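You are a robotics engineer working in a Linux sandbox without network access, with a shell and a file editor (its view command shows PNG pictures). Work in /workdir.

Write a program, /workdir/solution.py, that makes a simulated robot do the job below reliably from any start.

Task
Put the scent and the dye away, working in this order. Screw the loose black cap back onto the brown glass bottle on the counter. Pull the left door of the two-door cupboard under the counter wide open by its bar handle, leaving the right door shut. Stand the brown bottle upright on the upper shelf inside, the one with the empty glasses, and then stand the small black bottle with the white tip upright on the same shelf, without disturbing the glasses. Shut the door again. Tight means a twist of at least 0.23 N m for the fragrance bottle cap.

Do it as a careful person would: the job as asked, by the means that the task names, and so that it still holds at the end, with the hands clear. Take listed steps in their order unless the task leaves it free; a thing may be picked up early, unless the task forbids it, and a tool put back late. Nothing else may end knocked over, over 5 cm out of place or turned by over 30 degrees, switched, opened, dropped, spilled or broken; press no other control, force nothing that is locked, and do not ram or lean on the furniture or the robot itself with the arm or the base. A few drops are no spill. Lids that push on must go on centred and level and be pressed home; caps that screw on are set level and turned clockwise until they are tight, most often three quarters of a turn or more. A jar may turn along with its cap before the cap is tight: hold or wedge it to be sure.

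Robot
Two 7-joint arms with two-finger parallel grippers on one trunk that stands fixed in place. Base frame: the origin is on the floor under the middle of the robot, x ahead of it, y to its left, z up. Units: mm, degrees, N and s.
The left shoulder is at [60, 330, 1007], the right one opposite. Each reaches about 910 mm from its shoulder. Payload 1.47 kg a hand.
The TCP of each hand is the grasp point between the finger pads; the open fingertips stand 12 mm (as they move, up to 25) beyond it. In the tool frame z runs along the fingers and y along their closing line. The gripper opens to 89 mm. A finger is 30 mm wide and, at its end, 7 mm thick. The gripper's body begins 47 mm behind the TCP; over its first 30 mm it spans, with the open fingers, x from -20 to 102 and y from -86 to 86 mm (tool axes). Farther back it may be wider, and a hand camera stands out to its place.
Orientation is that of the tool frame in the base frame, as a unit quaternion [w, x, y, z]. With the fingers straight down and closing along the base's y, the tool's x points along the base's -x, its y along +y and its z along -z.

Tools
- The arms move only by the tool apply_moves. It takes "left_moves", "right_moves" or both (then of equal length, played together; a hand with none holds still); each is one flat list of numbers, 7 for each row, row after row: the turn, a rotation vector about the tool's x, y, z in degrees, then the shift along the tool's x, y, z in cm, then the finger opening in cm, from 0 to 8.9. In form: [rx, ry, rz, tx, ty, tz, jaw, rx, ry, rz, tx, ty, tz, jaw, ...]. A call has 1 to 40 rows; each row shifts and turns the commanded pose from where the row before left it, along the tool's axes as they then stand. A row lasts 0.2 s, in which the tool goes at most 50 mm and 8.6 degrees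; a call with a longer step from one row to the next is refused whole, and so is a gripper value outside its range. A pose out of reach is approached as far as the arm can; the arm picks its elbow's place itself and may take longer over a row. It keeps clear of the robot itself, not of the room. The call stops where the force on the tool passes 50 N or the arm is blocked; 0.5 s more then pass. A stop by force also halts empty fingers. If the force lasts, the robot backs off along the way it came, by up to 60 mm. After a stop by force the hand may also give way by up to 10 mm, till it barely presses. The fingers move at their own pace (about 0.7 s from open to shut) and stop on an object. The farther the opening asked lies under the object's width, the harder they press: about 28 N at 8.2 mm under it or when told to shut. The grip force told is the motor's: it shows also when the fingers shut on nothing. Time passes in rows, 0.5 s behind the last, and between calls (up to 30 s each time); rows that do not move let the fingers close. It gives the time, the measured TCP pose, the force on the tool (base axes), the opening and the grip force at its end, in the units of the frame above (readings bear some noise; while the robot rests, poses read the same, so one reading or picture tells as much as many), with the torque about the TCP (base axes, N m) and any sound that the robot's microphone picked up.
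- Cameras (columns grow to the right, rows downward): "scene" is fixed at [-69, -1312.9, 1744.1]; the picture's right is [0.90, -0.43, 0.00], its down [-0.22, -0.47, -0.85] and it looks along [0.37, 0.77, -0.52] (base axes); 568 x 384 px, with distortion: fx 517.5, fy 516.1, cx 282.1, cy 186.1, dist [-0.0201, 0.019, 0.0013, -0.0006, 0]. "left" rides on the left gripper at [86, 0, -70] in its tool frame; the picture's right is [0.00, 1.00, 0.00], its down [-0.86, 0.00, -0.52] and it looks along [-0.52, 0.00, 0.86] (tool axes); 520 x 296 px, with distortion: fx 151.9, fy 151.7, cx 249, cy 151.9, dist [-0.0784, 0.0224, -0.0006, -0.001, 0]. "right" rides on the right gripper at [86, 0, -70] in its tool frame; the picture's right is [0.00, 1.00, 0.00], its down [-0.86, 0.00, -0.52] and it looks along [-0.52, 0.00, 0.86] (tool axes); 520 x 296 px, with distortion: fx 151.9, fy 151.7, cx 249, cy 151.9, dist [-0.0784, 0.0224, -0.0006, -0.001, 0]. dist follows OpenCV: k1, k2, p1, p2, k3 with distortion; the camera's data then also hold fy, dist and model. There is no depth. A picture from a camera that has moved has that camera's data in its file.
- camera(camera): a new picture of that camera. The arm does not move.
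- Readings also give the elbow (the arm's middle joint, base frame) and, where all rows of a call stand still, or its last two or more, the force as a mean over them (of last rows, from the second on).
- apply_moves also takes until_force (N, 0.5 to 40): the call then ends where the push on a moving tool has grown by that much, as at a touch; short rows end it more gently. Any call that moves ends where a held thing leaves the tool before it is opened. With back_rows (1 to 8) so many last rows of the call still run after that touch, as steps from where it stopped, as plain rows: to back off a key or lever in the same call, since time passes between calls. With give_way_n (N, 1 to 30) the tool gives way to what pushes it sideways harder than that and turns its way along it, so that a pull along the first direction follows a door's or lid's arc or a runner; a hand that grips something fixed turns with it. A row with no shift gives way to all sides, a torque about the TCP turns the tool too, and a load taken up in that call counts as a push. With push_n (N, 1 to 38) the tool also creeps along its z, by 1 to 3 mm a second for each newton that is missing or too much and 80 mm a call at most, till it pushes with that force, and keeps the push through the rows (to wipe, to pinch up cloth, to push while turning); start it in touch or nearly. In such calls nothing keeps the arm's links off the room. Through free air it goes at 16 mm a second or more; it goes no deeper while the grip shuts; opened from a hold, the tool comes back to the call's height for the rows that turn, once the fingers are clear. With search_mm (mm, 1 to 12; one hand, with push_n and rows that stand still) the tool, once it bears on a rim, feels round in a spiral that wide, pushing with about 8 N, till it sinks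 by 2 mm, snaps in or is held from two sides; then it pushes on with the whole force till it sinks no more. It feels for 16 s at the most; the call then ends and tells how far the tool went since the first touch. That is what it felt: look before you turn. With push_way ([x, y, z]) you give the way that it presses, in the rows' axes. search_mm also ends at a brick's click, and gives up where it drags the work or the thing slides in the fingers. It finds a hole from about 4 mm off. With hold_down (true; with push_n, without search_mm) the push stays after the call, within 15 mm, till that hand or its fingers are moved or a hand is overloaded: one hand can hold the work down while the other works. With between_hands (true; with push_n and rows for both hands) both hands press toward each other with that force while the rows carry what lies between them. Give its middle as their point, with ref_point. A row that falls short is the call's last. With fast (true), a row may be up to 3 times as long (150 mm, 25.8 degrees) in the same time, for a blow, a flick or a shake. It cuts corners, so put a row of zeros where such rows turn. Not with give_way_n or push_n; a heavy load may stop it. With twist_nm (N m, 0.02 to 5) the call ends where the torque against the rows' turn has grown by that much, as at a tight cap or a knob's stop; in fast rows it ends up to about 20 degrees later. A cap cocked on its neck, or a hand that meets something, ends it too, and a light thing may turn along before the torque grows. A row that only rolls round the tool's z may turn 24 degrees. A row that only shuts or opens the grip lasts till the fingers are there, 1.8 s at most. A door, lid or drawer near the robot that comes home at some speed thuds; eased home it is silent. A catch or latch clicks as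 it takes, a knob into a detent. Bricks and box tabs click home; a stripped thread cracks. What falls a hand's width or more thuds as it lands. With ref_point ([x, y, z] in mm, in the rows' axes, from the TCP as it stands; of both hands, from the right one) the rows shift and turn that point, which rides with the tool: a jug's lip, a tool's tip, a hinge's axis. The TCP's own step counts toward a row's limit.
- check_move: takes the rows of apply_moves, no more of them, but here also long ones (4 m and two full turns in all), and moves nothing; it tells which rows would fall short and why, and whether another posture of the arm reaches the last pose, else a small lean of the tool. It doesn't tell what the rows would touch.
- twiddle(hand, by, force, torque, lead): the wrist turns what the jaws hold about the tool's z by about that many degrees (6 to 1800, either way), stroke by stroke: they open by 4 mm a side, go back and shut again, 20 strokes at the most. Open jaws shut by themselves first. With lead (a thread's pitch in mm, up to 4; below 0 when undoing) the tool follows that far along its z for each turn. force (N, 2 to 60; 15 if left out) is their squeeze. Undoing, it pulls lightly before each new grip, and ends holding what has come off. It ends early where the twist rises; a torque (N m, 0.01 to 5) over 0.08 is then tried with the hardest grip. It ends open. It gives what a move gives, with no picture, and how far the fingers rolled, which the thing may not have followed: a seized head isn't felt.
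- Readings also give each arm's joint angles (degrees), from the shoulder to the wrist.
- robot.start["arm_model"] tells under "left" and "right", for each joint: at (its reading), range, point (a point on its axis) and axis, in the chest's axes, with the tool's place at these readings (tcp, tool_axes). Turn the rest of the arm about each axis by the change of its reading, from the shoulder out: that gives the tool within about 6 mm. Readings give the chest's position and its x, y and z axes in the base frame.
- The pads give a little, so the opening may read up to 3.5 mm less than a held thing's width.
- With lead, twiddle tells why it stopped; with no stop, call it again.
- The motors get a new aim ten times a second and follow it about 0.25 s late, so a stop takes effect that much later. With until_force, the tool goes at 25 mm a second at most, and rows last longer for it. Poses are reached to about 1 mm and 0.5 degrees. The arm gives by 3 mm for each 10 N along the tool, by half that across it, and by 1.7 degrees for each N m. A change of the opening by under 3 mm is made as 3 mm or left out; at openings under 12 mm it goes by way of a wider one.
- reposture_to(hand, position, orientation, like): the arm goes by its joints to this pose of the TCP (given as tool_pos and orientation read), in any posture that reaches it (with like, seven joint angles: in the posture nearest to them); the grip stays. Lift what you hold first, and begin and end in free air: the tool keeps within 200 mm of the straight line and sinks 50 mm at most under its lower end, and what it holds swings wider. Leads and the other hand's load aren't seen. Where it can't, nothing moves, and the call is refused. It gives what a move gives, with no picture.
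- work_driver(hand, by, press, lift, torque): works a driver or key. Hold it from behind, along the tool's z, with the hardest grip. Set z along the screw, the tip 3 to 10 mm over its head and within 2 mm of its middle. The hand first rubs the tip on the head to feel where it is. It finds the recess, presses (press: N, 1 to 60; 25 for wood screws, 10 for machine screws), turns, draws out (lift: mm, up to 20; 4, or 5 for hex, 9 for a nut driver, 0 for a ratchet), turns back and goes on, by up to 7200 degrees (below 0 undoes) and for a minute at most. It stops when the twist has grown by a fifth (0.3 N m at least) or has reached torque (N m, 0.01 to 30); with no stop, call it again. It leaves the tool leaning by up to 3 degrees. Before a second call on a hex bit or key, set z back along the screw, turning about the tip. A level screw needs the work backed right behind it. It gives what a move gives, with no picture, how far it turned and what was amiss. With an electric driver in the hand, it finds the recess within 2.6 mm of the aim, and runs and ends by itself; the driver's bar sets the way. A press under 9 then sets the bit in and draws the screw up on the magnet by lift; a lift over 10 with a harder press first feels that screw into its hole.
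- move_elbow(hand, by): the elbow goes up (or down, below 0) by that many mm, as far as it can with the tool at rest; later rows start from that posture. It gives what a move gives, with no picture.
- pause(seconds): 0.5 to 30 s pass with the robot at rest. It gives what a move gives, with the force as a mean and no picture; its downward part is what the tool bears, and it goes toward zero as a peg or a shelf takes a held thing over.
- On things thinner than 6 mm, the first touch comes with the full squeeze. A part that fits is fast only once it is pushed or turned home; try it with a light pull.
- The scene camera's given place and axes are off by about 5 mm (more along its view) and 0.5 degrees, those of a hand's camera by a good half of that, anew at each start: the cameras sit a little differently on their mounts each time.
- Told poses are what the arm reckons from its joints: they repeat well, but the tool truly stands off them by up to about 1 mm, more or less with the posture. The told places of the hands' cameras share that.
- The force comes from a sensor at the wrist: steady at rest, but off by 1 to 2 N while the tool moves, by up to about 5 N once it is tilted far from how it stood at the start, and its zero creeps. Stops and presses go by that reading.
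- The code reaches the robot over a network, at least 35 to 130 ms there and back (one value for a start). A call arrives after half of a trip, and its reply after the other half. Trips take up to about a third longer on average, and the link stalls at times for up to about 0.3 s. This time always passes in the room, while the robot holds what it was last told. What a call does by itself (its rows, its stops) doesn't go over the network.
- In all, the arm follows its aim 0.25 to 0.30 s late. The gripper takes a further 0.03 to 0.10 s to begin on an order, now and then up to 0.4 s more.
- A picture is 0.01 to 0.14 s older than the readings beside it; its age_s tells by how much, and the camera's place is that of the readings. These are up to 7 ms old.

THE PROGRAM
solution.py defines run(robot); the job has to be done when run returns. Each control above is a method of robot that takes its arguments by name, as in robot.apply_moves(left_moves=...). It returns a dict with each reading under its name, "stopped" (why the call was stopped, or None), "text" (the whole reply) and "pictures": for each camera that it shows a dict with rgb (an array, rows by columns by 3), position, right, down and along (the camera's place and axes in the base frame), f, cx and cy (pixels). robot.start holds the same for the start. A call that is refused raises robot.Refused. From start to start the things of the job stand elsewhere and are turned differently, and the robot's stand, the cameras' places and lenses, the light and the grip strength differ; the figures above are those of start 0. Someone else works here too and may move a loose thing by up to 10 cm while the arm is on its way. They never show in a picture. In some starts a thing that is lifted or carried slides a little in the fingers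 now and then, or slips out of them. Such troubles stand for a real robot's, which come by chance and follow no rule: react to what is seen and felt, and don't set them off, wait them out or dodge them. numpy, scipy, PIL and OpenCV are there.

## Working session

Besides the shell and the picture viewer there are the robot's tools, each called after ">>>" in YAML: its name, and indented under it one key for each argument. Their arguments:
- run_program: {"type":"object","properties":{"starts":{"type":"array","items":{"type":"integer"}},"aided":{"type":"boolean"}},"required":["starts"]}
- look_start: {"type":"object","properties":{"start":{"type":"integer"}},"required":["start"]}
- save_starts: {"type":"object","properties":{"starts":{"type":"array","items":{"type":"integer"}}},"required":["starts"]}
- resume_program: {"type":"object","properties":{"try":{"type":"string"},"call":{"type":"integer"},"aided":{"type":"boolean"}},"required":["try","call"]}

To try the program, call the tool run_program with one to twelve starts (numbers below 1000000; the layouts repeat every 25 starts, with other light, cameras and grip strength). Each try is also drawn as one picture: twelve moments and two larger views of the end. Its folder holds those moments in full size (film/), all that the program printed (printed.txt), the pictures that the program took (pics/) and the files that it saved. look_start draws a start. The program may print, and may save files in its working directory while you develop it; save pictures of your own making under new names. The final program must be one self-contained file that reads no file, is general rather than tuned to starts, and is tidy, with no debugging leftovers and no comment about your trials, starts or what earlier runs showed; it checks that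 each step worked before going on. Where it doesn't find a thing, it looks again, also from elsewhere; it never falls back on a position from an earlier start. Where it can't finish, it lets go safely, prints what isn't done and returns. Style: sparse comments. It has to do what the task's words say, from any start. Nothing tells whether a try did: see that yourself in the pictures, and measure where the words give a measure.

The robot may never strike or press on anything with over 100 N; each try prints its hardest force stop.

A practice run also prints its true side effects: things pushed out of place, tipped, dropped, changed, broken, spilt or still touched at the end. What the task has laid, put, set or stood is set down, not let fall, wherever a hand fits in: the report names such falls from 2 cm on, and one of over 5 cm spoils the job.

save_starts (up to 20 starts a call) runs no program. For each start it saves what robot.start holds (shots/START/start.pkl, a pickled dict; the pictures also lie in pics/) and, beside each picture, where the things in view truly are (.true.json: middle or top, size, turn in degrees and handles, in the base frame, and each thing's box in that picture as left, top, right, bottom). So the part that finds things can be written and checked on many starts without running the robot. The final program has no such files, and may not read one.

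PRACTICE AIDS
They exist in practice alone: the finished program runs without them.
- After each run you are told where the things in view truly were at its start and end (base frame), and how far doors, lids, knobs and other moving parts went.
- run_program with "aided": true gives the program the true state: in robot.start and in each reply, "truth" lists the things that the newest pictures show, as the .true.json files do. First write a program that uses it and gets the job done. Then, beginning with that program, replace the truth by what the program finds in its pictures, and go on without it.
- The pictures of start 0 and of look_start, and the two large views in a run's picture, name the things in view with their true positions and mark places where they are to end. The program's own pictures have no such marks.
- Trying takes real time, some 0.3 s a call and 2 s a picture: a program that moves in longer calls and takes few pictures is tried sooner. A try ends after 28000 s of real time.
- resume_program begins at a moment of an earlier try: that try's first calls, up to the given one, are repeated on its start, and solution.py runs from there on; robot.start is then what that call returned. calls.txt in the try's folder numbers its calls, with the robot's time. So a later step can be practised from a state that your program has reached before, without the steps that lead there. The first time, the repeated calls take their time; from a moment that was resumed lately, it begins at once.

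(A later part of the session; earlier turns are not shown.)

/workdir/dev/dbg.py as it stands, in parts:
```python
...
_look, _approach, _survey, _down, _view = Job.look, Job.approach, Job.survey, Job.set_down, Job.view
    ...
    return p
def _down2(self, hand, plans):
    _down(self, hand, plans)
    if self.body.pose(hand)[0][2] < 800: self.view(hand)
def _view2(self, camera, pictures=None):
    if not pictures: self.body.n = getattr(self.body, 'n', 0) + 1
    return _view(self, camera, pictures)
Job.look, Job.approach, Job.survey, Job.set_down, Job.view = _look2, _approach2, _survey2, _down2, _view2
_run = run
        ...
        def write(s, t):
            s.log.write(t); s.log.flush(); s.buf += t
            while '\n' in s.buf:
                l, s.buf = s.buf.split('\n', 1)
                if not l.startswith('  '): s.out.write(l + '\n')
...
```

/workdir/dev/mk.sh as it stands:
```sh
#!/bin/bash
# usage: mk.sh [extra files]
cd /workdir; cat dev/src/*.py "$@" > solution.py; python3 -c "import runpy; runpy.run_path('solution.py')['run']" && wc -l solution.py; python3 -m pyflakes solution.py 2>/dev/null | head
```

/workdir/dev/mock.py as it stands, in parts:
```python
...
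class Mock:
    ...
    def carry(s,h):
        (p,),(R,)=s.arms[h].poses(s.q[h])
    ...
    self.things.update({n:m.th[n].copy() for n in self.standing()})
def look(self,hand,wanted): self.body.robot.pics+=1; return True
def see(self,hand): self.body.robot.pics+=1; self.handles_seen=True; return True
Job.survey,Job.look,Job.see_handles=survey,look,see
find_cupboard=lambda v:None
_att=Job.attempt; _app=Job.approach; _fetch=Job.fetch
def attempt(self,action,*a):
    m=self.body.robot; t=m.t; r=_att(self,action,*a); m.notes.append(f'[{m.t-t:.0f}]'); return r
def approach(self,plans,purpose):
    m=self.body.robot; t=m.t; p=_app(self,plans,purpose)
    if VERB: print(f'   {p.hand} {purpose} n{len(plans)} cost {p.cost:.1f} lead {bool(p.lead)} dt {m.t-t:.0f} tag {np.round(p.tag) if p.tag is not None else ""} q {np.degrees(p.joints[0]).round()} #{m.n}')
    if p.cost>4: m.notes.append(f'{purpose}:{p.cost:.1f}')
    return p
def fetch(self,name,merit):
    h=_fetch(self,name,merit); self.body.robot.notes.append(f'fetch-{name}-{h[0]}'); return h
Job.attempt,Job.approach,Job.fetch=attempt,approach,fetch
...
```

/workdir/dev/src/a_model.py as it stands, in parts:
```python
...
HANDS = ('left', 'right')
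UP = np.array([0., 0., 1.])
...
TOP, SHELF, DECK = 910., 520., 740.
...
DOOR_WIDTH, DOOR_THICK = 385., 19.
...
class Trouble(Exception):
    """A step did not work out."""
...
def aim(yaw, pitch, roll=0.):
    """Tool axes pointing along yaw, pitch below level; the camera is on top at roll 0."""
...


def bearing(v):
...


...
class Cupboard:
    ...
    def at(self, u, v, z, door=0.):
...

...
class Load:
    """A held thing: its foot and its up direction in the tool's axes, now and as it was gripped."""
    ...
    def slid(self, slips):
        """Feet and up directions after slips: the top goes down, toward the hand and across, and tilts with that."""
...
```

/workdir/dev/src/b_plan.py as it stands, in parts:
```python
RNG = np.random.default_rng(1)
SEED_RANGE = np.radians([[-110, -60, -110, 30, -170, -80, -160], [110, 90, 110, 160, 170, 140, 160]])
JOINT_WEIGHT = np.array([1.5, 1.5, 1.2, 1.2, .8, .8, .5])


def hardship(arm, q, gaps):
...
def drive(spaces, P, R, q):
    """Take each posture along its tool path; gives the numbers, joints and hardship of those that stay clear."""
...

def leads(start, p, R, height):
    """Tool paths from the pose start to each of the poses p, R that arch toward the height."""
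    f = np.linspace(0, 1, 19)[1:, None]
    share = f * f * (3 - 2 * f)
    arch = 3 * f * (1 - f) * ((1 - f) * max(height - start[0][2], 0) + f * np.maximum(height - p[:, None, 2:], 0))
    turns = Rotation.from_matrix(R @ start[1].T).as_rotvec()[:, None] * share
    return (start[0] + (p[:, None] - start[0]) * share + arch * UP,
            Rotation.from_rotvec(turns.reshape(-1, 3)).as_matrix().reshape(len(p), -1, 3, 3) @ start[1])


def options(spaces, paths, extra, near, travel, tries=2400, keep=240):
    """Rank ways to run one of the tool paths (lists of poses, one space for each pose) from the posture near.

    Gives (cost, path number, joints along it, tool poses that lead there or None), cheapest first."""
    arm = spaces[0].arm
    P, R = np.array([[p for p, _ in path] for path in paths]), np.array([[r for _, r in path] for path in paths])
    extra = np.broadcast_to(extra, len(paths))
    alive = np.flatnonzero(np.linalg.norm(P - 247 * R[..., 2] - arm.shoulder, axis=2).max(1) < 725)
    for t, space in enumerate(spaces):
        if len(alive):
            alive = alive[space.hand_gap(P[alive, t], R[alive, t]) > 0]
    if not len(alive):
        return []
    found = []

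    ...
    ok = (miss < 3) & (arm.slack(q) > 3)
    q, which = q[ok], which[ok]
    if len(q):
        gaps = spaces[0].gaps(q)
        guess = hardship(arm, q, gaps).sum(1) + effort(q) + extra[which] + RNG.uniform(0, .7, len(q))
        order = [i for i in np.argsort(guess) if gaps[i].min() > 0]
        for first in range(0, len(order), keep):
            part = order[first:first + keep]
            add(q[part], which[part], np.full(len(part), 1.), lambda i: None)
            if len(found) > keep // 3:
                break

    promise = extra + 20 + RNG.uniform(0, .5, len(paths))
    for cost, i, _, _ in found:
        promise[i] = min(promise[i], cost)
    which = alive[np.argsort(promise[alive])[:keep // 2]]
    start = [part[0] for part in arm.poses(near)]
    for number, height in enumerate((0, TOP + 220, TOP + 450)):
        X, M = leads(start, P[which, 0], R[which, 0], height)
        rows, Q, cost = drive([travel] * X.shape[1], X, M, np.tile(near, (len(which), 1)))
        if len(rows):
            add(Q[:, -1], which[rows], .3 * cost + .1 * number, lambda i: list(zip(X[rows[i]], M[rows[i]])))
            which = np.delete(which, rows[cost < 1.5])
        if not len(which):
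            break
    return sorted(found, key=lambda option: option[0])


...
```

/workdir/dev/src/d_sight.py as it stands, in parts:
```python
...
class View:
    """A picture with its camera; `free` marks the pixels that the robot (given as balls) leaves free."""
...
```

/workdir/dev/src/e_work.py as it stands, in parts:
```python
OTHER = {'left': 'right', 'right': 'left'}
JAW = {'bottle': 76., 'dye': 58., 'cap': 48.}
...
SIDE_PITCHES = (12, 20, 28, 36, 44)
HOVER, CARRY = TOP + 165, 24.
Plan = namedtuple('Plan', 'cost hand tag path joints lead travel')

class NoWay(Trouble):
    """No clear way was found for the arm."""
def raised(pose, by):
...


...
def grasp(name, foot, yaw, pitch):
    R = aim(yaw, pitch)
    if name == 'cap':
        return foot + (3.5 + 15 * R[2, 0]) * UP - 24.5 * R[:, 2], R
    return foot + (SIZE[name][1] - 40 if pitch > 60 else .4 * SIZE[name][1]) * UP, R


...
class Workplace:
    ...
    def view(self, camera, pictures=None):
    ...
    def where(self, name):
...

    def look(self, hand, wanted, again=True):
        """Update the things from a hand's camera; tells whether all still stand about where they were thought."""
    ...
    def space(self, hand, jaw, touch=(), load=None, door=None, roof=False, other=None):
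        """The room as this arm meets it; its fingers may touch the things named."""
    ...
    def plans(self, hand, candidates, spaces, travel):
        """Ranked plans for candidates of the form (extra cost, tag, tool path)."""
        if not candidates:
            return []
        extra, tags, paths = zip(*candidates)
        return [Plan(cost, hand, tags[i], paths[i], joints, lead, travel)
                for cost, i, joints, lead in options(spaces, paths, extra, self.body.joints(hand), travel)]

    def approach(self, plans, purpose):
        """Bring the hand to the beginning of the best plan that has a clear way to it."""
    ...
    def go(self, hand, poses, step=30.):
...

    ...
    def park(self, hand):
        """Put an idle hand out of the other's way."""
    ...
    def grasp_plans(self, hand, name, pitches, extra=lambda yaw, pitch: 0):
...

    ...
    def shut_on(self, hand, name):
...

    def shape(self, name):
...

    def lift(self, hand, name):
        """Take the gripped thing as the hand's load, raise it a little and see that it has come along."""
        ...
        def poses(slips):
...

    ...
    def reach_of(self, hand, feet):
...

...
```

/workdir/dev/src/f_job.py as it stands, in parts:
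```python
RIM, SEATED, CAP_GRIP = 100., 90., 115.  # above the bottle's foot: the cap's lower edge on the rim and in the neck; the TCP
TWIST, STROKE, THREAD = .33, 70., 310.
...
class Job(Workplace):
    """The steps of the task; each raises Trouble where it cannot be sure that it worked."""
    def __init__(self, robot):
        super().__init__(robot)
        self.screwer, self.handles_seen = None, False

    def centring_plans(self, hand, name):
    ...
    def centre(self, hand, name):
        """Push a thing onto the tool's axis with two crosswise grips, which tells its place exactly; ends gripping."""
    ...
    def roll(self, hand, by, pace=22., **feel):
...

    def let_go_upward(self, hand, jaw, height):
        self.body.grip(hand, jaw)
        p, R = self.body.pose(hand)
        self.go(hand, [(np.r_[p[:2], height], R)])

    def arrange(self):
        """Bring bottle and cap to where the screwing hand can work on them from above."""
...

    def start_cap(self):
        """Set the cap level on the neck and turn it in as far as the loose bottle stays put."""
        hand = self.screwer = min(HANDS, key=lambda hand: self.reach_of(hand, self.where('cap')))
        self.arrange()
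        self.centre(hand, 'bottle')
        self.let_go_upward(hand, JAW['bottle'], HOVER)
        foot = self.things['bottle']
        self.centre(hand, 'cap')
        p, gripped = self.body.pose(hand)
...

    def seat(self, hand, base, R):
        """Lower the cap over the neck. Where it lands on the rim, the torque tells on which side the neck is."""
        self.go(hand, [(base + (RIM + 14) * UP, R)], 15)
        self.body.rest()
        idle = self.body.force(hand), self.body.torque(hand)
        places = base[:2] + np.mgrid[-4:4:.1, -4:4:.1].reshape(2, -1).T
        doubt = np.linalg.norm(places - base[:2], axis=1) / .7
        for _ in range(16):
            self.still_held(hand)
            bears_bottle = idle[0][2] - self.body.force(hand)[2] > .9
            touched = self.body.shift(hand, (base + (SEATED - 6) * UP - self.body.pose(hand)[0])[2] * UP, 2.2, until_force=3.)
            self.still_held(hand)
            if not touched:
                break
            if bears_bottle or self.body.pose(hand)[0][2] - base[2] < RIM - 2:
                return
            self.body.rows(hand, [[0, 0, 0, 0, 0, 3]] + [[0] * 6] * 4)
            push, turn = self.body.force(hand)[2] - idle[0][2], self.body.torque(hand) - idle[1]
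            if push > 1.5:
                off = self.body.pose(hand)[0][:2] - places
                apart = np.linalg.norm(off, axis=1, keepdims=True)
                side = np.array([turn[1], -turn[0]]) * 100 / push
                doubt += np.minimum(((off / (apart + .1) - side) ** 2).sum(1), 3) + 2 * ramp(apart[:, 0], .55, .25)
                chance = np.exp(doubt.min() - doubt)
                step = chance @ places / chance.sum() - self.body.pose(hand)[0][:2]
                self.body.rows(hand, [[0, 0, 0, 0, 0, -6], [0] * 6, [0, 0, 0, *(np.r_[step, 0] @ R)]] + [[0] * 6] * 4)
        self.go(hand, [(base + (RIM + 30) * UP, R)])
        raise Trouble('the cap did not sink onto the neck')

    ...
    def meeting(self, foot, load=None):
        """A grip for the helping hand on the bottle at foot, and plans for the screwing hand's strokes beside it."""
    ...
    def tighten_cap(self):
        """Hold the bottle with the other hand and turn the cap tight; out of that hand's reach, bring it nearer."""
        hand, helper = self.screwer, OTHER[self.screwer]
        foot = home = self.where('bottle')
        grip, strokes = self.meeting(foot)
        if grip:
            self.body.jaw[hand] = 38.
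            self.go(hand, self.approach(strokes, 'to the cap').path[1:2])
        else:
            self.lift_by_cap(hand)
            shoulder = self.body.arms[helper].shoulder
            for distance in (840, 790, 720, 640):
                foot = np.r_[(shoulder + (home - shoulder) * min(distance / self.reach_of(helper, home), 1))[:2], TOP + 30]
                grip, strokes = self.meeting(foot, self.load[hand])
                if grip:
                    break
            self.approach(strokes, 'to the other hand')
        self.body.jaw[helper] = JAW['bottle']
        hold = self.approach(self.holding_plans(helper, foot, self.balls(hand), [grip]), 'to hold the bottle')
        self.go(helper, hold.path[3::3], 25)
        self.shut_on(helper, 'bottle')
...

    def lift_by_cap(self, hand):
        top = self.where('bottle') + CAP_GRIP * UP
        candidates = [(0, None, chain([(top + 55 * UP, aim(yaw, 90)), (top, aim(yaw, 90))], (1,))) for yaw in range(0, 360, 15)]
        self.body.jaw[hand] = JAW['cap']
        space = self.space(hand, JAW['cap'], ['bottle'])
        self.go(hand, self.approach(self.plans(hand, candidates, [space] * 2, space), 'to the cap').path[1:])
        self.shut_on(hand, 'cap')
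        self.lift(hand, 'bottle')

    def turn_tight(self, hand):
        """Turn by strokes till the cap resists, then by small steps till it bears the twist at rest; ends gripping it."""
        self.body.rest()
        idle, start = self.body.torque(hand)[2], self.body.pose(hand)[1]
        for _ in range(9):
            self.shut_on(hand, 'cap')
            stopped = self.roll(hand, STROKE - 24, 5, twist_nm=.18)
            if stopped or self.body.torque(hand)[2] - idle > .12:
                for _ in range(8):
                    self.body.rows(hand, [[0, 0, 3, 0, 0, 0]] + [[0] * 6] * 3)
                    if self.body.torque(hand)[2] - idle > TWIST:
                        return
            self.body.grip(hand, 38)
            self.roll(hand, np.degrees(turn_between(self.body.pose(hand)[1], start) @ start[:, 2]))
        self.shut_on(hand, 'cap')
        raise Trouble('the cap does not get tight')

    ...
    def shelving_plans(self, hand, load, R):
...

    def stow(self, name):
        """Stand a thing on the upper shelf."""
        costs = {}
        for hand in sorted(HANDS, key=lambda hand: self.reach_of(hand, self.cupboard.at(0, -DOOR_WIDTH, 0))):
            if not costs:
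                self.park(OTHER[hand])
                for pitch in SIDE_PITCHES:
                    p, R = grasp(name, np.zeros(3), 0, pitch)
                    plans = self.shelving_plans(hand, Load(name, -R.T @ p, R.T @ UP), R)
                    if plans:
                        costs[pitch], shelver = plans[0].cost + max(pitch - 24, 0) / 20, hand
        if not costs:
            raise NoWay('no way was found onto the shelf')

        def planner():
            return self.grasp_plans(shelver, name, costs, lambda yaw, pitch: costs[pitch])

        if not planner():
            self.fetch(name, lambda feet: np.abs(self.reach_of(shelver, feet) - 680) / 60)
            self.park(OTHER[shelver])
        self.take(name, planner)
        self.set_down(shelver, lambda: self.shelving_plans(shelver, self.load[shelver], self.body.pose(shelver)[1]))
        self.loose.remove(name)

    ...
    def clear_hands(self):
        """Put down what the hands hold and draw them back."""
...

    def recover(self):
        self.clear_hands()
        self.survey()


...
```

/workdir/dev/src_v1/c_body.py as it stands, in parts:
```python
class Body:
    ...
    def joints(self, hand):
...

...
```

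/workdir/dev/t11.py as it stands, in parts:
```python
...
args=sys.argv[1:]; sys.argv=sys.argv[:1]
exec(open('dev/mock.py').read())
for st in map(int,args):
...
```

```bash
cd /workdir; python3 - <<'EOF'
p='dev/src/f_job.py'; s=open(p).read()
s=s.replace('''        self.screwer, self.handles_seen = None, False
''','''        self.screwer, self.centred, self.handles_seen = None, False, False
''')
a=s.index('    def start_cap(self)'); b=s.index('    def seat(')
s=s[:a]+'''    def centre_bottle(self):
        self.centre(self.screwer, 'bottle')
        self.let_go_upward(self.screwer, JAW['bottle'], HOVER + 10)
        self.centred = True

    def see_unmoved(self):
        foot = self.where('bottle')
        if not self.look(self.screwer, 'bottle'):
            raise Trouble('things have been moved')
        self.things['bottle'] = foot

    def threading_plans(self, hand, foot):
        """Plans to bring the held cap over the neck at foot, wind the wrist back (by the tag) and turn the cap in."""
        load, R = self.load[hand], self.body.pose(hand)[1]

        def on_neck(yaw, height):
            return foot + height * UP - aim(yaw, 90) @ load.foot, aim(yaw, 90)

        candidates = []
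        for turn in range(-180, 180, 20):
            for back in np.linspace(0, THREAD, 11):
                yaws = bearing(R[:, 0]) + turn + np.r_[np.linspace(0, back, 10), np.linspace(back, back - THREAD, 11)[1:]]
                candidates.append((abs(turn) / 90, back, [on_neck(yaws[0], RIM + 30)] + [on_neck(yaw, SEATED) for yaw in yaws]))
        return self.plans(hand, candidates, [self.space(hand, JAW['cap'], ['bottle'])] * 21, self.space(hand, 28, load=load))

    def start_cap(self):
        """Set the cap level on the neck and turn it in as far as the loose bottle stays put."""
        if 'cap' not in self.loose:
            return
        hand = self.screwer = min(HANDS, key=lambda hand: self.reach_of(hand, self.where('cap')))
        self.arrange()
        self.centre_bottle()
        foot = self.things['bottle']
        self.centre(hand, 'cap')
        if self.things['bottle'] is not foot:
            raise Trouble('the bottle has been moved')
        pose, cap = self.body.pose(hand), self.things['cap']
        self.lift(hand, 'cap')
        self.load[hand].foot = pose[1].T @ (cap - pose[0])
        self.go(hand, [raised(pose, RIM + 30)])
        plan = self.approach(self.threading_plans(hand, foot), 'to the neck')
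        self.see_unmoved()
        self.seat(hand, *raised(plan.path[1], -SEATED))
        self.load[hand] = None
        self.loose.remove('cap')
        self.things['bottle'] = np.r_[self.body.pose(hand)[0][:2], TOP]
        self.let_go_upward(hand, JAW['cap'], plan.path[1][0][2])
        self.roll(hand, -plan.tag)
        self.shut_on(hand, 'cap')
        self.roll(hand, THREAD, 14, push_n=9.)
        self.things['bottle'] = np.r_[self.body.pose(hand)[0][:2], TOP]
        self.let_go_upward(hand, JAW['cap'], HOVER + 10)

'''+s[b:]
s=s.replace('let_go_upward','let_go')
s=s.replace('''        foot = home = self.where('bottle')
        grip, strokes = self.meeting(foot)
        if grip:
            self.body.jaw[hand] = 38.
            self.go(hand, self.approach(strokes, 'to the cap').path[1:2])
''','''        if not self.centred:
            self.centre_bottle()
        foot = home = self.where('bottle')
        grip, strokes = self.meeting(foot)
        if grip:
            self.body.jaw[hand] = 38.
            self.down_to_cap(strokes)
''')
s=s.replace('''        self.go(hand, self.approach(self.plans(hand, candidates, [space] * 2, space), 'to the cap').path[1:])
''','''        self.down_to_cap(self.plans(hand, candidates, [space] * 2, space))
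''')
s=s.replace('''    def lift_by_cap(self, hand):''','''    def down_to_cap(self, plans):
        plan = self.approach(plans, 'to the cap')
        self.see_unmoved()
        self.go(plan.hand, plan.path[1:2])

    def lift_by_cap(self, hand):''')
s=s.replace("[:2], TOP + 30]","[:2], TOP + CARRY]")
s=s.replace('''    def recover(self):
        self.clear_hands()''','''    def recover(self):
        self.centred = False
        self.clear_hands()''')
s=s.replace("for _ in range(9):\n            self.shut_on(hand, 'cap')","for _ in range(12):\n            self.shut_on(hand, 'cap')")
open(p,'w').write(s)
p='dev/src/e_work.py'; s=open(p).read()
s=s.replace("SIZE[name][1] - 40 if pitch > 60","SIZE[name][1] - 38 if pitch > 60")
open(p,'w').write(s)

p='dev/mock.py'; s=open(p).read()
s=s.replace("def look(self,hand,wanted):","def look(self,hand,wanted,again=True):")
s=s.replace("find_cupboard=lambda v:None","""find_cupboard=lambda v:None
SLIP=float(os.environ.get('S',0))
class Eye:
    def __init__(s,j,h): s.j,s.h=j,h; j.body.robot.pics+=1
    def find_upright(s,*a): return np.zeros(3),1.
    def fit_outline(s,*a):
        L,m=s.j.load[s.h],s.j.body.robot; x=getattr(L,'x',np.zeros(4))
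        if RNG.random()<SLIP*(.3 if not hasattr(L,'x') else 1):
            x=x+(RNG.uniform(2,8),RNG.uniform(0,8)*(L.gripped[1][0]>.3),0,0); f,u=L.slid(x); m.held[s.h]=(L.name,f,u); m.carry(s.h); m.notes.append(f'slip{x[0]:.0f}/{x[1]:.0f}')
        L.x=x; return x,1.
Job.view=lambda self,h,pictures=None: Eye(self,h)""")
open(p,'w').write(s)
p='dev/dbg.py'; s=open(p).read()
s=s.replace('''def _down2(self, hand, plans):
    _down(self, hand, plans)
    if self.body.pose(hand)[0][2] < 800: self.view(hand)
''','''_fit = View.fit_outline
def _fit2(self, shape, *a):
    x, share = _fit(self, shape, *a)
    print('   fit', shape, x, round(float(share), 2))
    return x, share
View.fit_outline = _fit2
''').replace("Job.set_down, Job.view = _look2, _approach2, _survey2, _down2, _view2","Job.view = _look2, _approach2, _survey2, _view2")
open(p,'w').write(s)
EOF
export OMP_NUM_THREADS=1 OPENBLAS_NUM_THREADS=1; (V=1 S=.5 python3 dev/mock.py 8 > /tmp/a.txt &  V=1 S=.5 python3 dev/mock.py 1 > /tmp/b.txt; wait); cat /tmp/a.txt /tmp/b.txt | cut -c1-220
```

```text
   left to park the left hand n302 cost 0.2 lead True dt 2 tag  q [  34.  -35.  -21.   97.  -13.  116. -129.] #1
   left to the bottle n338 cost 1.2 lead True dt 5 tag [-49.  28.] q [ 31.  32. -30.  81.  85.  46. -90.] #2
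   left to set the bottle down n233 cost 2.1 lead True dt 3 tag [ 643. -121.  910.] q [  43.   35.  -20.   87.   90.   51. -107.] #7
   left to set the bottle down n270 cost 1.8 lead True dt 1 tag [ 643. -121.  910.] q [ 46.  36. -23.  84.  80.  50. -97.] #8
   left to park the left hand n329 cost 0.5 lead True dt 4 tag  q [  43.  -38.  -24.   96.  -16.  118. -114.] #13
   right to the cap n258 cost 1.3 lead True dt 6 tag [15. 76.] q [ 38.  25. -46.  78.  23.  71. -23.] #14
   right to set the cap down n344 cost 0.8 lead True dt 1 tag [ 688. -281.  910.] q [ 37.  26. -41.  93.  28.  56. -39.] #18
   right to the bottle n232 cost 1.3 lead True dt 1 tag -90 q [ 36.  39. -35.  47.  22.  99. -34.] #23
   right to the cap n219 cost 1.2 lead True dt 3 tag 90 q [ 18.  41. -31.  44.  20.  99. -78.] #31
   right to the neck n125 cost 0.6 lead True dt 1 tag 186.0 q [ 44.  40. -47.  53.  28.  96.  22.] #39
   right to the cap n30 cost 1.8 lead True dt 6 tag  q [ 42.  40. -46.  51.  28.  98.   1.] #50
   left to hold the bottle n18 cost 1.7 lead True dt 6 tag [-28.  13.  42.] q [ 72.   2. -17. 137.  42. -43. -26.] #52
   left to park the left hand n271 cost 0.6 lead True dt 6 tag  q [  42.  -37.  -24.   96.  -16.  118. -125.] #63
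   right to the door n49 cost 2.3 lead False dt 26 tag [819   0   1  33  75 180] q [  26.   -9.   -9.  153. -142.   25.  -27.] #75
   right to the bottle n324 cost 3.1 lead True dt 6 tag [-40.  28.] q [ 60.  14. -17. 100. -62.  73. 108.] #86
   right to set the bottle down n155 cost 2.4 lead False dt 23 tag [703. -11. 520.] q [ -2.  82.  10. 121. -27. -76. -22.] #99
   right to set the bottle down n185 cost 0.8 lead True dt 1 tag [738. -11. 520.] q [  3.  81.  18. 120.  -8. -74. -24.] #100
   right to the dye n239 cost 3.7 lead False dt 18 tag [44. 36.] q [-29.  23.  56. 105.  17.  12. -43.] #112
   right to set the dye down n155 cost 1.7 lead True dt 7 tag [ 738. -131.  520.] q [ -4.  84.  28. 124.   9. -81. -30.] #117
   right to set the dye down n177 cost 0.8 lead True dt 1 tag [ 738. -131.  520.] q [ -3.  77.  28. 128.  15. -74. -29.] #118
   right to the door n96 cost 2.1 lead False dt 22 tag [819   0   1  33  75 180] q [ 40.  37.  43.  79. -27.  89.  -7.] #133
Done.
8  sim 279 calls 144 rep 15 pics 30 door 88 gap (5.4, 52, 1) lean 16 cpu 79 [0] slip2/8 slip5/8 slip7/11 fetch-bottle-l fetch-cap-r [83] [28] [47] slip5/3 [43] slip8/6 [39] [39]
   left to park the left hand n303 cost 0.2 lead True dt 2 tag  q [  46.  -38.  -25.   96.  -18.  118. -123.] #1
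   right to the bottle n530 cost 1.3 lead True dt 6 tag [39. 28.] q [ 40.  17. -29. 101.  87.  27. -92.] #2
   right to set the bottle down n306 cost 1.8 lead True dt 2 tag [643. -91. 910.] q [  32.   19.  -26.  110.   88.   57. -118.] #7
   right to set the bottle down n310 cost 1.6 lead True dt 1 tag [643. -91. 910.] q [  34.   18.  -27.  109.   82.   54. -112.] #8
   right to set the bottle down n291 cost 1.5 lead True dt 1 tag [643. -91. 910.] q [  36.   18.  -27.  107.   75.   52. -106.] #9
   right to the cap n272 cost 1.2 lead True dt 3 tag [30. 76.] q [ 36.  26. -40.  74.  24.  74. -34.] #14
   right to set the cap down n344 cost 0.9 lead True dt 1 tag [ 688. -251.  910.] q [ 37.  26. -39.  92.  27.  57. -40.] #18
   right to the bottle n231 cost 1.7 lead True dt 2 tag -90 q [ 34.  43. -31.  38.  21. 102. -45.] #23
   right to the cap n212 cost 1.3 lead True dt 3 tag 90 q [ 19.  42. -30.  41.  20. 100. -75.] #31
   right to the neck n130 cost 0.6 lead True dt 1 tag 186.0 q [ 42.  43. -45.  46.  29.  99.  26.] #39
   right to the cap n26 cost 2.0 lead True dt 6 tag  q [ 41.  44. -45.  43.  30. 101.   2.] #50
   left to hold the bottle n17 cost 1.7 lead True dt 6 tag [-26.  13.  42.] q [ 75.  -1. -20. 141.  43. -44. -27.] #52
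   left to park the left hand n266 cost 0.7 lead True dt 5 tag  q [  19.  -47.  -19.  109.   -2.  100. -127.] #63
   right to the door n99 cost 2.3 lead False dt 25 tag [819   0   1  33  75 180] q [  38.   -7.  -13.  151. -130.   29.  -33.] #74
   right to the bottle n317 cost 3.7 lead True dt 6 tag [-28.  20.] q [ 69.   8. -23. 112. -76.  65. 114.] #85
   right to set the bottle down n108 cost 2.4 lead False dt 18 tag [738.  39. 520.] q [  22.   75.   33.  107. -143.   87.  153.] #100
   right to set the bottle down n158 cost 1.1 lead True dt 1 tag [703.  39. 520.] q [  22.   73.   35.  112. -140.   88.  153.] #101
   right to the dye n275 cost 2.8 lead True dt 4 tag [-9. 28.] q [  2.  36.  62.  89. -98.  72.  98.] #107
   right to set the dye down n193 cost 1.7 lead True dt 5 tag [703. -81. 520.] q [  14.   69.   35.  120. -136.   87.  158.] #112
   right to set the dye down n124 cost 2.1 lead False dt 30 tag [738. -81. 520.] q [ 38.  76.   0. 122.  25. -72.   9.] #129
   right to set the dye down n131 cost 0.7 lead True dt 1 tag [738. -81. 520.] q [ 36.  70.   0. 125.  24. -65.   7.] #130
   right to the door n144 cost 2.1 lead False dt 16 tag [819   0   1  33  88 180] q [ 41.  28.  36.  90. -18.  70. -12.] #140
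Done.
1  sim 275 calls 151 rep 19 pics 32 door 88 gap (3.9, 142, 1) lean 28 cpu 74 [0] slip4/5 slip12/9 fetch-bottle-r fetch-cap-r [77] [28] [45] slip3/4 [39] slip7/6 slip13/11 slip15/14 [53] [33]
```

```bash
cd /workdir; python3 - <<'EOF'
p='dev/src/b_plan.py'; s=open(p).read()
a=s.index('def leads('); b=s.index('def options(')
s=s[:a]+'''def stacked(paths):
    return np.array([[p for p, _ in path] for path in paths]), np.array([[R for _, R in path] for path in paths])


def leads(p0, R0, p1, R1, height):
    """Tool paths from the poses p0, R0 to the poses p1, R1 that arch toward the height."""
    f, p0, p1 = np.linspace(0, 1, 19)[1:, None], p0[:, None], p1[:, None]
    share = f * f * (3 - 2 * f)
    arch = 3 * f * (1 - f) * ((1 - f) * np.maximum(height - p0[..., 2:], 0) + f * np.maximum(height - p1[..., 2:], 0))
    turns = Rotation.from_matrix(R1 @ np.swapaxes(R0, 1, 2)).as_rotvec()[:, None] * share
    return (p0 + (p1 - p0) * share + arch * UP,
            Rotation.from_rotvec(turns.reshape(-1, 3)).as_matrix().reshape(len(p1), -1, 3, 3) @ R0[:, None])


def onward_cost(spaces, paths, q, travel):
    """For each posture, the hardship of lifting off, going to its path and along it, if no other posture is needed."""
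    (p0, R0), (P, R) = travel.arm.poses(q), stacked(paths)
    X, M = leads(p0 + CARRY * UP, R0, P[:, 0], R[:, 0], ARCHES[1])
    rows, _, costs = drive([travel] * X.shape[1] + spaces, np.hstack([X, P]), np.hstack([M, R]), q)
    cost = np.full(len(q), np.inf)
    cost[rows] = costs
    return cost


'''+s[b:]
s=s.replace('''    P, R = np.array([[p for p, _ in path] for path in paths]), np.array([[r for _, r in path] for path in paths])
    extra''','''    P, R = stacked(paths)
    extra''')
s=s.replace("np.full(len(part), 1.), lambda i: None)","np.full(len(part), 3. if travel.load else 1.), lambda i: None)")
s=s.replace('''    start = [part[0] for part in arm.poses(near)]
    for number, height in enumerate((0, TOP + 220, TOP + 450)):
        X, M = leads(start, P[which, 0], R[which, 0], height)
''','''    for number, height in enumerate(ARCHES):
        X, M = leads(*arm.poses(near), P[which, 0], R[which, 0], height)
''')
s=s.replace("JOINT_WEIGHT = np.array([1.5, 1.5, 1.2, 1.2, .8, .8, .5])\n","JOINT_WEIGHT = np.array([1.5, 1.5, 1.2, 1.2, .8, .8, .5])\nHOVER, CARRY, ARCHES = TOP + 165, 24., (0, TOP + 220, TOP + 450)\n")
open(p,'w').write(s)

p='dev/src/e_work.py'; s=open(p).read()
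s=s.replace("HOVER, CARRY = TOP + 165, 24.\n","")
s=s.replace("'cost hand tag path joints lead travel'","'cost hand tag path joints lead spaces travel'")
s=s.replace("joints, lead, travel)\n","joints, lead, spaces, travel)\n")
open(p,'w').write(s)

p='dev/src/f_job.py'; s=open(p).read()
a=s.index('    def stow(self'); b=s.index('        if not planner():')
s=s[:a]+'''    def stowing_grasps(self, name, shelvings):
        """Grasp plans, rated also by how well the thing goes on from there along the shelving plans of their pitch."""
        rated = []
        hand = next(iter(shelvings.values()))[0].hand
        grasps = self.grasp_plans(hand, name, shelvings, lambda yaw, pitch: max(pitch - 24, 0) / 20)
        for pitch, goals in shelvings.items():
            plans = [plan for plan in grasps if plan.tag[1] == pitch]
            if plans:
                paths = [goals[i].path for i in RNG.integers(len(goals), size=3 * len(plans))]
                q = np.repeat([plan.joints[-1] for plan in plans], 3, 0)
                costs = onward_cost(goals[0].spaces, paths, q, goals[0].travel).reshape(-1, 3).min(1)
                rated += [plan._replace(cost=plan.cost + min(cost, goals[0].cost + 1)) for plan, cost in zip(plans, costs)]
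        return rated

    def stow(self, name):
        """Stand a thing on the upper shelf."""
        self.where(name)
        shelvings = {}
        for hand in sorted(HANDS, key=lambda hand: self.reach_of(hand, self.cupboard.at(0, -DOOR_WIDTH, 0))):
            if not shelvings:
                shelver = hand
                self.park(OTHER[hand])
                for pitch in SIDE_PITCHES:
                    p, R = grasp(name, np.zeros(3), 0, pitch)
                    plans = self.shelving_plans(hand, Load(name, -R.T @ p, R.T @ UP), R)
                    if plans:
                        shelvings[pitch] = plans
        if not shelvings:
            raise NoWay('no way was found onto the shelf')

        def planner():
            return self.stowing_grasps(name, shelvings)

'''+s[b:]
open(p,'w').write(s)
EOF
export OMP_NUM_THREADS=1 OPENBLAS_NUM_THREADS=1; (V=1 python3 dev/mock.py 8 4 2 > /tmp/a.txt &  V=1 python3 dev/mock.py 1 7 3 > /tmp/b.txt; wait); cat /tmp/a.txt /tmp/b.txt | grep -B1 "520\.\]\| sim " | grep -v "^--\|Done" | cut -c1-200
```

```text
   right to the bottle n317 cost 2.8 lead True dt 6 tag [-0. 20.] q [   4.  -13.   20.  133. -107.   22.  122.] #86
   right to set the bottle down n155 cost 1.9 lead True dt 4 tag [738. -11. 520.] q [  22.   64.   18.  122. -154.   81.  167.] #91
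   right to the dye n261 cost 2.8 lead True dt 6 tag [-26.  28.] q [ 23.  33.  29.  78. -81.  72. 100.] #97
   right to set the dye down n188 cost 2.1 lead True dt 5 tag [703. -91. 520.] q [  28.   62.   21.  119. -127.   76.  167.] #102
8  sim 224 calls 119 rep 6 pics 27 door 88 gap (5.3, 51, 1) lean 0 cpu 82 [0] fetch-bottle-l fetch-cap-r [80] [28] [45] [23] [23] [24]
   right to the bottle n312 cost 2.9 lead True dt 6 tag [-16.  28.] q [ 42.  -3.   1. 122. -75.  52. 105.] #68
   right to set the bottle down n128 cost 2.4 lead True dt 4 tag [688.  89. 520.] q [  56.   64.    7.  102. -113.   60.  162.] #73
   right to the dye n264 cost 3.0 lead True dt 6 tag [-8. 28.] q [ 44.  26.   3.  86. -72.  50.  95.] #79
   right to set the dye down n134 cost 2.5 lead True dt 7 tag [653. -71. 520.] q [ 59.  67.   5.  95. -84.  67. 160.] #84
4  sim 188 calls 101 rep 7 pics 19 door 88 gap (2.3, 31, 1) lean 0 cpu 55 [0] [42] [26] [47] [23] [25] [24]
   right to the bottle n314 cost 2.5 lead True dt 6 tag [-33.  20.] q [ 86.  30. -28.  85. -57.  82. 110.] #66
   right to set the bottle down n123 cost 2.1 lead True dt 4 tag [688. -71. 520.] q [ 81.  70. -21. 102. -81.  51. 168.] #71
   right to the dye n262 cost 3.6 lead True dt 6 tag [-8. 36.] q [ 70.  31. -35.  82. -37.  41.  74.] #77
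   right to set the dye down n118 cost 2.5 lead True dt 5 tag [653.  49. 520.] q [ 91.  68. -31. 102. -69.  27. 154.] #82
2  sim 187 calls 99 rep 6 pics 19 door 88 gap (3.9, 90, 1) lean 0 cpu 47 [0] [43] [27] [46] [23] [24] [24]
   right to the bottle n309 cost 2.8 lead True dt 6 tag [-28.  28.] q [ 89.  10. -47. 110. -64.  58. 105.] #80
   right to set the bottle down n141 cost 2.2 lead True dt 4 tag [ 703. -121.  520.] q [ 81.  70. -30. 101. -63.  38. 156.] #85
   right to the dye n295 cost 3.2 lead False dt 23 tag [-29.  28.] q [ 29.  51.  50.  57. -98.  95.  98.] #104
   right to set the dye down n148 cost 1.5 lead True dt 4 tag [703.  39. 520.] q [  22.   71.   34.  111. -137.   81.  153.] #109
1  sim 231 calls 126 rep 9 pics 27 door 88 gap (3.9, 117, 1) lean 0 cpu 76 [0] fetch-bottle-r fetch-cap-r [73] [28] [42] [23] [40] [24]
   right to the bottle n302 cost 4.5 lead True dt 3 tag [53. 44.] q [ 87. -26. -56. 133.  -5.  19. -23.] #71
   right to set the bottle down n25 cost 2.9 lead True dt 4 tag [603.  39. 520.] q [ 51.  73. -16. 138.  -4. -76.  19.] #76
   right to the dye n259 cost 5.4 lead False dt 34 tag [100.  36.] q [ 37.  35. -27.  69.  70.  83. -98.] #96
   right to set the dye down n4 cost 3.3 lead True dt 5 tag [603. -41. 520.] q [  45.   54.  -19.  147.  168.   75. -166.] #101
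7  sim 244 calls 120 rep 10 pics 26 door 67 gap (4.6, 41, 1) lean 0 cpu 61 [0] fetch-bottle-r [63] [28] [45] to the bottle:4.5 [21] to the dye:5.4 [53] [34]
   right to the bottle n314 cost 2.3 lead True dt 5 tag [-40.  20.] q [ 50.  -1. -11. 122. -78.  71. 117.] #73
   right to set the bottle down n112 cost 1.5 lead True dt 5 tag [703. -21. 520.] q [ 63.  71.  -1.  91. -92.  67. 161.] #78
   right to the dye n250 cost 2.8 lead True dt 4 tag [ 3. 28.] q [ 42.  33.  -1.  77. -68.  36.  85.] #84
   right to set the dye down n46 cost 1.9 lead True dt 5 tag [703.  59. 520.] q [ 63.  68.  -2.  92. -96.  56. 157.] #89
3  sim 206 calls 111 rep 2 pics 27 door 88 gap (3.9, 102, 1) lean 0 cpu 49 [0] fetch-bottle-r fetch-cap-r [74] [28] [25] [23] [22] [34]
```

```bash
cd /workdir; dev/mk.sh dev/dbg.py
```

```text
1799 solution.py
```

>>> run_program:
  starts: [7,8,5,17,2,1]

```text
start 7: the program ran to its end; ended at 344 s after 179 calls; force stops 0; side effects: none; picture: runs/031_start7/film.png
truly, at the start (base frame, mm): lemon fragrance bottle middle [801.0, 54.0, 960.0], turned 74.0 degrees; left wax counter cupboard door middle [532.0, -14.0, 510.0], turned to 0.0 degrees (shut 0.0, open 94.0); dye bottle middle [610.0, 131.0, 954.0], turned -90.0 degrees; dropper cap middle [610.0, 131.0, 989.0], turned -90.0 degrees; fragrance bottle cap middle [610.0, -220.0, 919.0], turned -90.0 degrees
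truly, at the end (base frame, mm): left wax counter cupboard door middle [532.0, -14.0, 510.0], turned to 0.0 degrees (shut 0.0, open 94.0); dye bottle middle [606.0, -40.0, 564.0], turned -150.0 degrees; dropper cap middle [606.0, -40.0, 599.0], turned -150.0 degrees; fragrance bottle cap middle [603.0, 41.0, 615.0], turned -8.0 degrees
truly, parts that move: left wax counter cupboard door turns from 0 (shut) to 94 (open) degrees: 0 at the start, 0 to 68.8 on the way, 0 at the end; top wax counter drawer slides from 0 (shut) to 475 (open) mm: 0 at the start, 0 to 0 on the way, 0 at the end; right wax counter cupboard door turns from 0 (shut) to 94 (open) degrees: 0 at the start, 0 to 0 on the way, 0 at the end; second wax counter drawer slides from 0 (shut) to 475 (open) mm: 0 at the start, 0 to 0 on the way, 0 at the end; third wax counter drawer slides from 0 (shut) to 475 (open) mm: 0 at the start, 0 to 0 on the way, 0 at the end
Trouble: no way was found to set the dye down.
Done.

start 8: the program ran to its end; ended at 576 s after 305 calls; force stops 0; side effects: none; picture: runs/031_start8/film.png
truly, at the start (base frame, mm): lemon fragrance bottle middle [835.0, 66.0, 960.0], turned 96.0 degrees; left wax counter cupboard door middle [632.0, -64.0, 510.0], turned to 0.0 degrees (shut 0.0, open 94.0); dye bottle middle [747.0, -20.0, 954.0], turned -90.0 degrees
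truly, at the end (base frame, mm): left wax counter cupboard door middle [632.0, -64.0, 510.0], turned to 0.0 degrees (shut 0.0, open 94.0)
truly, parts that move: left wax counter cupboard door turns from 0 (shut) to 94 (open) degrees: 0 at the start, 0 to 90.6 on the way, 0 at the end; top wax counter drawer slides from 0 (shut) to 475 (open) mm: 0 at the start, 0 to 0 on the way, 0 at the end; second wax counter drawer slides from 0 (shut) to 475 (open) mm: 0 at the start, 0 to 0 on the way, 0 at the end; right wax counter cupboard door turns from 0 (shut) to 94 (open) degrees: 0 at the start, 0 to 0 on the way, 0 at the end; third wax counter drawer slides from 0 (shut) to 475 (open) mm: 0 at the start, 0 to 0 on the way, 0 at the end
Trouble: the door did not get there.
Trouble: the door did not get there.
Trouble: the door did not get there.
Trouble: the door did not get there.
Done.

start 5: the program ran to its end; ended at 392 s after 207 calls; force stops 0; side effects: none; picture: runs/031_start5/film.png
truly, at the start (base frame, mm): lemon fragrance bottle middle [794.0, 555.0, 960.0], turned 130.0 degrees; left wax counter cupboard door middle [598.0, 437.0, 510.0], turned to 0.0 degrees (shut 0.0, open 94.0); dye bottle middle [710.0, 611.0, 954.0], turned -45.0 degrees
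truly, at the end (base frame, mm): lemon fragrance bottle middle [610.0, 527.0, 569.0], turned 105.0 degrees; left wax counter cupboard door middle [325.0, 425.0, 510.0], turned to 89.9 degrees (shut 0.0, open 94.0); dye bottle middle [696.0, 441.0, 564.0], turned -79.0 degrees
truly, parts that move: left wax counter cupboard door turns from 0 (shut) to 94 (open) degrees: 0 at the start, 0 to 89.9 on the way, 89.9 at the end; top wax counter drawer slides from 0 (shut) to 475 (open) mm: 0 at the start, 0 to 0 on the way, 0 at the end; right wax counter cupboard door turns from 0 (shut) to 94 (open) degrees: 0 at the start, 0 to 0 on the way, 0 at the end; second wax counter drawer slides from 0 (shut) to 475 (open) mm: 0 at the start, 0 to 0 on the way, 0 at the end; third wax counter drawer slides from 0 (shut) to 475 (open) mm: 0 at the start, 0 to 0 on the way, 0 at the end
Trouble: the left arm took another posture than planned.
Trouble: reposture_to was refused (it found no way there; nothing moved).
Trouble: reposture_to was refused (it found no way there; nothing moved).
Trouble: reposture_to was refused (it found no way there; nothing moved).
Trouble: reposture_to was refused (it found no way there; nothing moved).
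Trouble: reposture_to was refused (it found no way there; nothing moved).
Trouble: reposture_to was refused (it found no way there; nothing moved).
Not done: shutting the door.

start 17: the program ran to its end; ended at 420 s after 192 calls; force stops 0; side effects: none; picture: runs/031_start17/film.png
truly, at the start (base frame, mm): lemon fragrance bottle middle [468.0, -823.0, 960.0], turned 115.0 degrees; left wax counter cupboard door middle [508.0, -527.0, 510.0], turned to 0.0 degrees (shut 0.0, open 94.0); dye bottle middle [678.0, -636.0, 954.0], turned -135.0 degrees
truly, at the end (base frame, mm): left wax counter cupboard door middle [508.0, -527.0, 510.0], turned to 0.0 degrees (shut 0.0, open 94.0); right wax counter cupboard door middle [235.0, -800.0, 510.0], turned to 0.0 degrees (shut 0.0, open 94.0)
truly, parts that move: left wax counter cupboard door turns from 0 (shut) to 94 (open) degrees: 0 at the start, 0 to 88.4 on the way, 0 at the end; right wax counter cupboard door turns from 0 (shut) to 94 (open) degrees: 0 at the start, 0 to 0 on the way, 0 at the end; top wax counter drawer slides from 0 (shut) to 475 (open) mm: 0 at the start, 0 to 0 on the way, 0 at the end; second wax counter drawer slides from 0 (shut) to 475 (open) mm: 0 at the start, 0 to 0 on the way, 0 at the end; third wax counter drawer slides from 0 (shut) to 475 (open) mm: 0 at the start, 0 to 0 on the way, 0 at the end
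Trouble: no way was found to set the dye down.
Done.

start 2: the program ran to its end; ended at 291 s after 138 calls; force stops 0; side effects: none; picture: runs/031_start2/film.png
truly, at the start (base frame, mm): lemon fragrance bottle middle [565.0, 49.0, 960.0], turned 38.0 degrees; left wax counter cupboard door middle [582.0, 36.0, 510.0], turned to 0.0 degrees (shut 0.0, open 94.0); dye bottle middle [717.0, 80.0, 954.0], turned -90.0 degrees; fragrance bottle cap middle [660.0, -170.0, 919.0], turned -90.0 degrees
truly, at the end (base frame, mm): lemon fragrance bottle middle [688.0, -67.0, 569.0], turned 39.0 degrees; left wax counter cupboard door middle [582.0, 36.0, 510.0], turned to -0.0 degrees (shut 0.0, open 94.0); dye bottle middle [690.0, 53.0, 564.0], turned -90.0 degrees; fragrance bottle cap middle [688.0, -67.0, 615.0], turned -79.0 degrees; dropper cap middle [690.0, 53.0, 599.0], turned -90.0 degrees
truly, parts that move: left wax counter cupboard door turns from 0 (shut) to 94 (open) degrees: 0 at the start, 0 to 92 on the way, -0 at the end; right wax counter cupboard door turns from 0 (shut) to 94 (open) degrees: 0 at the start, 0 to 0 on the way, 0 at the end; top wax counter drawer slides from 0 (shut) to 475 (open) mm: 0 at the start, 0 to 0 on the way, 0 at the end; third wax counter drawer slides from 0 (shut) to 475 (open) mm: 0 at the start, 0 to 0 on the way, 0 at the end; second wax counter drawer slides from 0 (shut) to 475 (open) mm: 0 at the start, 0 to 0 on the way, 0 at the end
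Done.

start 1: the program ran to its end; ended at 307 s after 160 calls; force stops 6, the hardest at 77 N; side effects: counter u2 door1 is still touched; picture: runs/031_start1/film.png
truly, at the start (base frame, mm): lemon fragrance bottle middle [783.0, -77.0, 960.0], turned -123.0 degrees; left wax counter cupboard door middle [632.0, -14.0, 510.0], turned to 0.0 degrees (shut 0.0, open 94.0); dye bottle middle [710.0, 63.0, 954.0], turned -90.0 degrees; dropper cap middle [710.0, 63.0, 989.0], turned -90.0 degrees
truly, at the end (base frame, mm): lemon fragrance bottle middle [742.0, -118.0, 569.0], turned -116.0 degrees; left wax counter cupboard door middle [430.0, 184.0, 510.0], turned to 93.9 degrees (shut 0.0, open 94.0); dye bottle middle [707.0, 42.0, 564.0], turned -70.0 degrees
truly, parts that move: left wax counter cupboard door turns from 0 (shut) to 94 (open) degrees: 0 at the start, 0 to 94 on the way, 93.9 at the end; right wax counter cupboard door turns from 0 (shut) to 94 (open) degrees: 0 at the start, 0 to 0 on the way, 0 at the end; top wax counter drawer slides from 0 (shut) to 475 (open) mm: 0 at the start, 0 to 0 on the way, 0 at the end; second wax counter drawer slides from 0 (shut) to 475 (open) mm: 0 at the start, 0 to 0 on the way, 0 at the end; third wax counter drawer slides from 0 (shut) to 475 (open) mm: 0 at the start, 0 to 0 on the way, 0 at the end
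Trouble: the right hand was stopped (stopped in row 6 (right hand): the force on the tool passed its limit at 69 N (the readings are from after the stop); the commanded pose is now the measured one).
Trouble: the right hand was stopped (stopped in row 6 (right hand): the force on the tool passed its limit at 64 N (the readings are from after the stop); the commanded pose is now the measured one).
Trouble: the right hand was stopped (stopped in row 5 (right hand): the force on the tool passed its limit at 50 N (the readings are from after the stop); the commanded pose is now the measured one).
Trouble: the right hand was stopped (stopped in row 6 (right hand): the force on the tool passed its limit at 75 N (the readings are from after the stop); the commanded pose is now the measured one).
Trouble: the right hand was stopped (stopped in row 5 (right hand): the force on the tool passed its limit at 50 N (the readings are from after the stop); the commanded pose is now the measured one).
Trouble: the right hand was stopped (stopped in row 6 (right hand): the force on the tool passed its limit at 77 N (the readings are from after the stop); the commanded pose is now the measured one).
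Not done: shutting the door.
```

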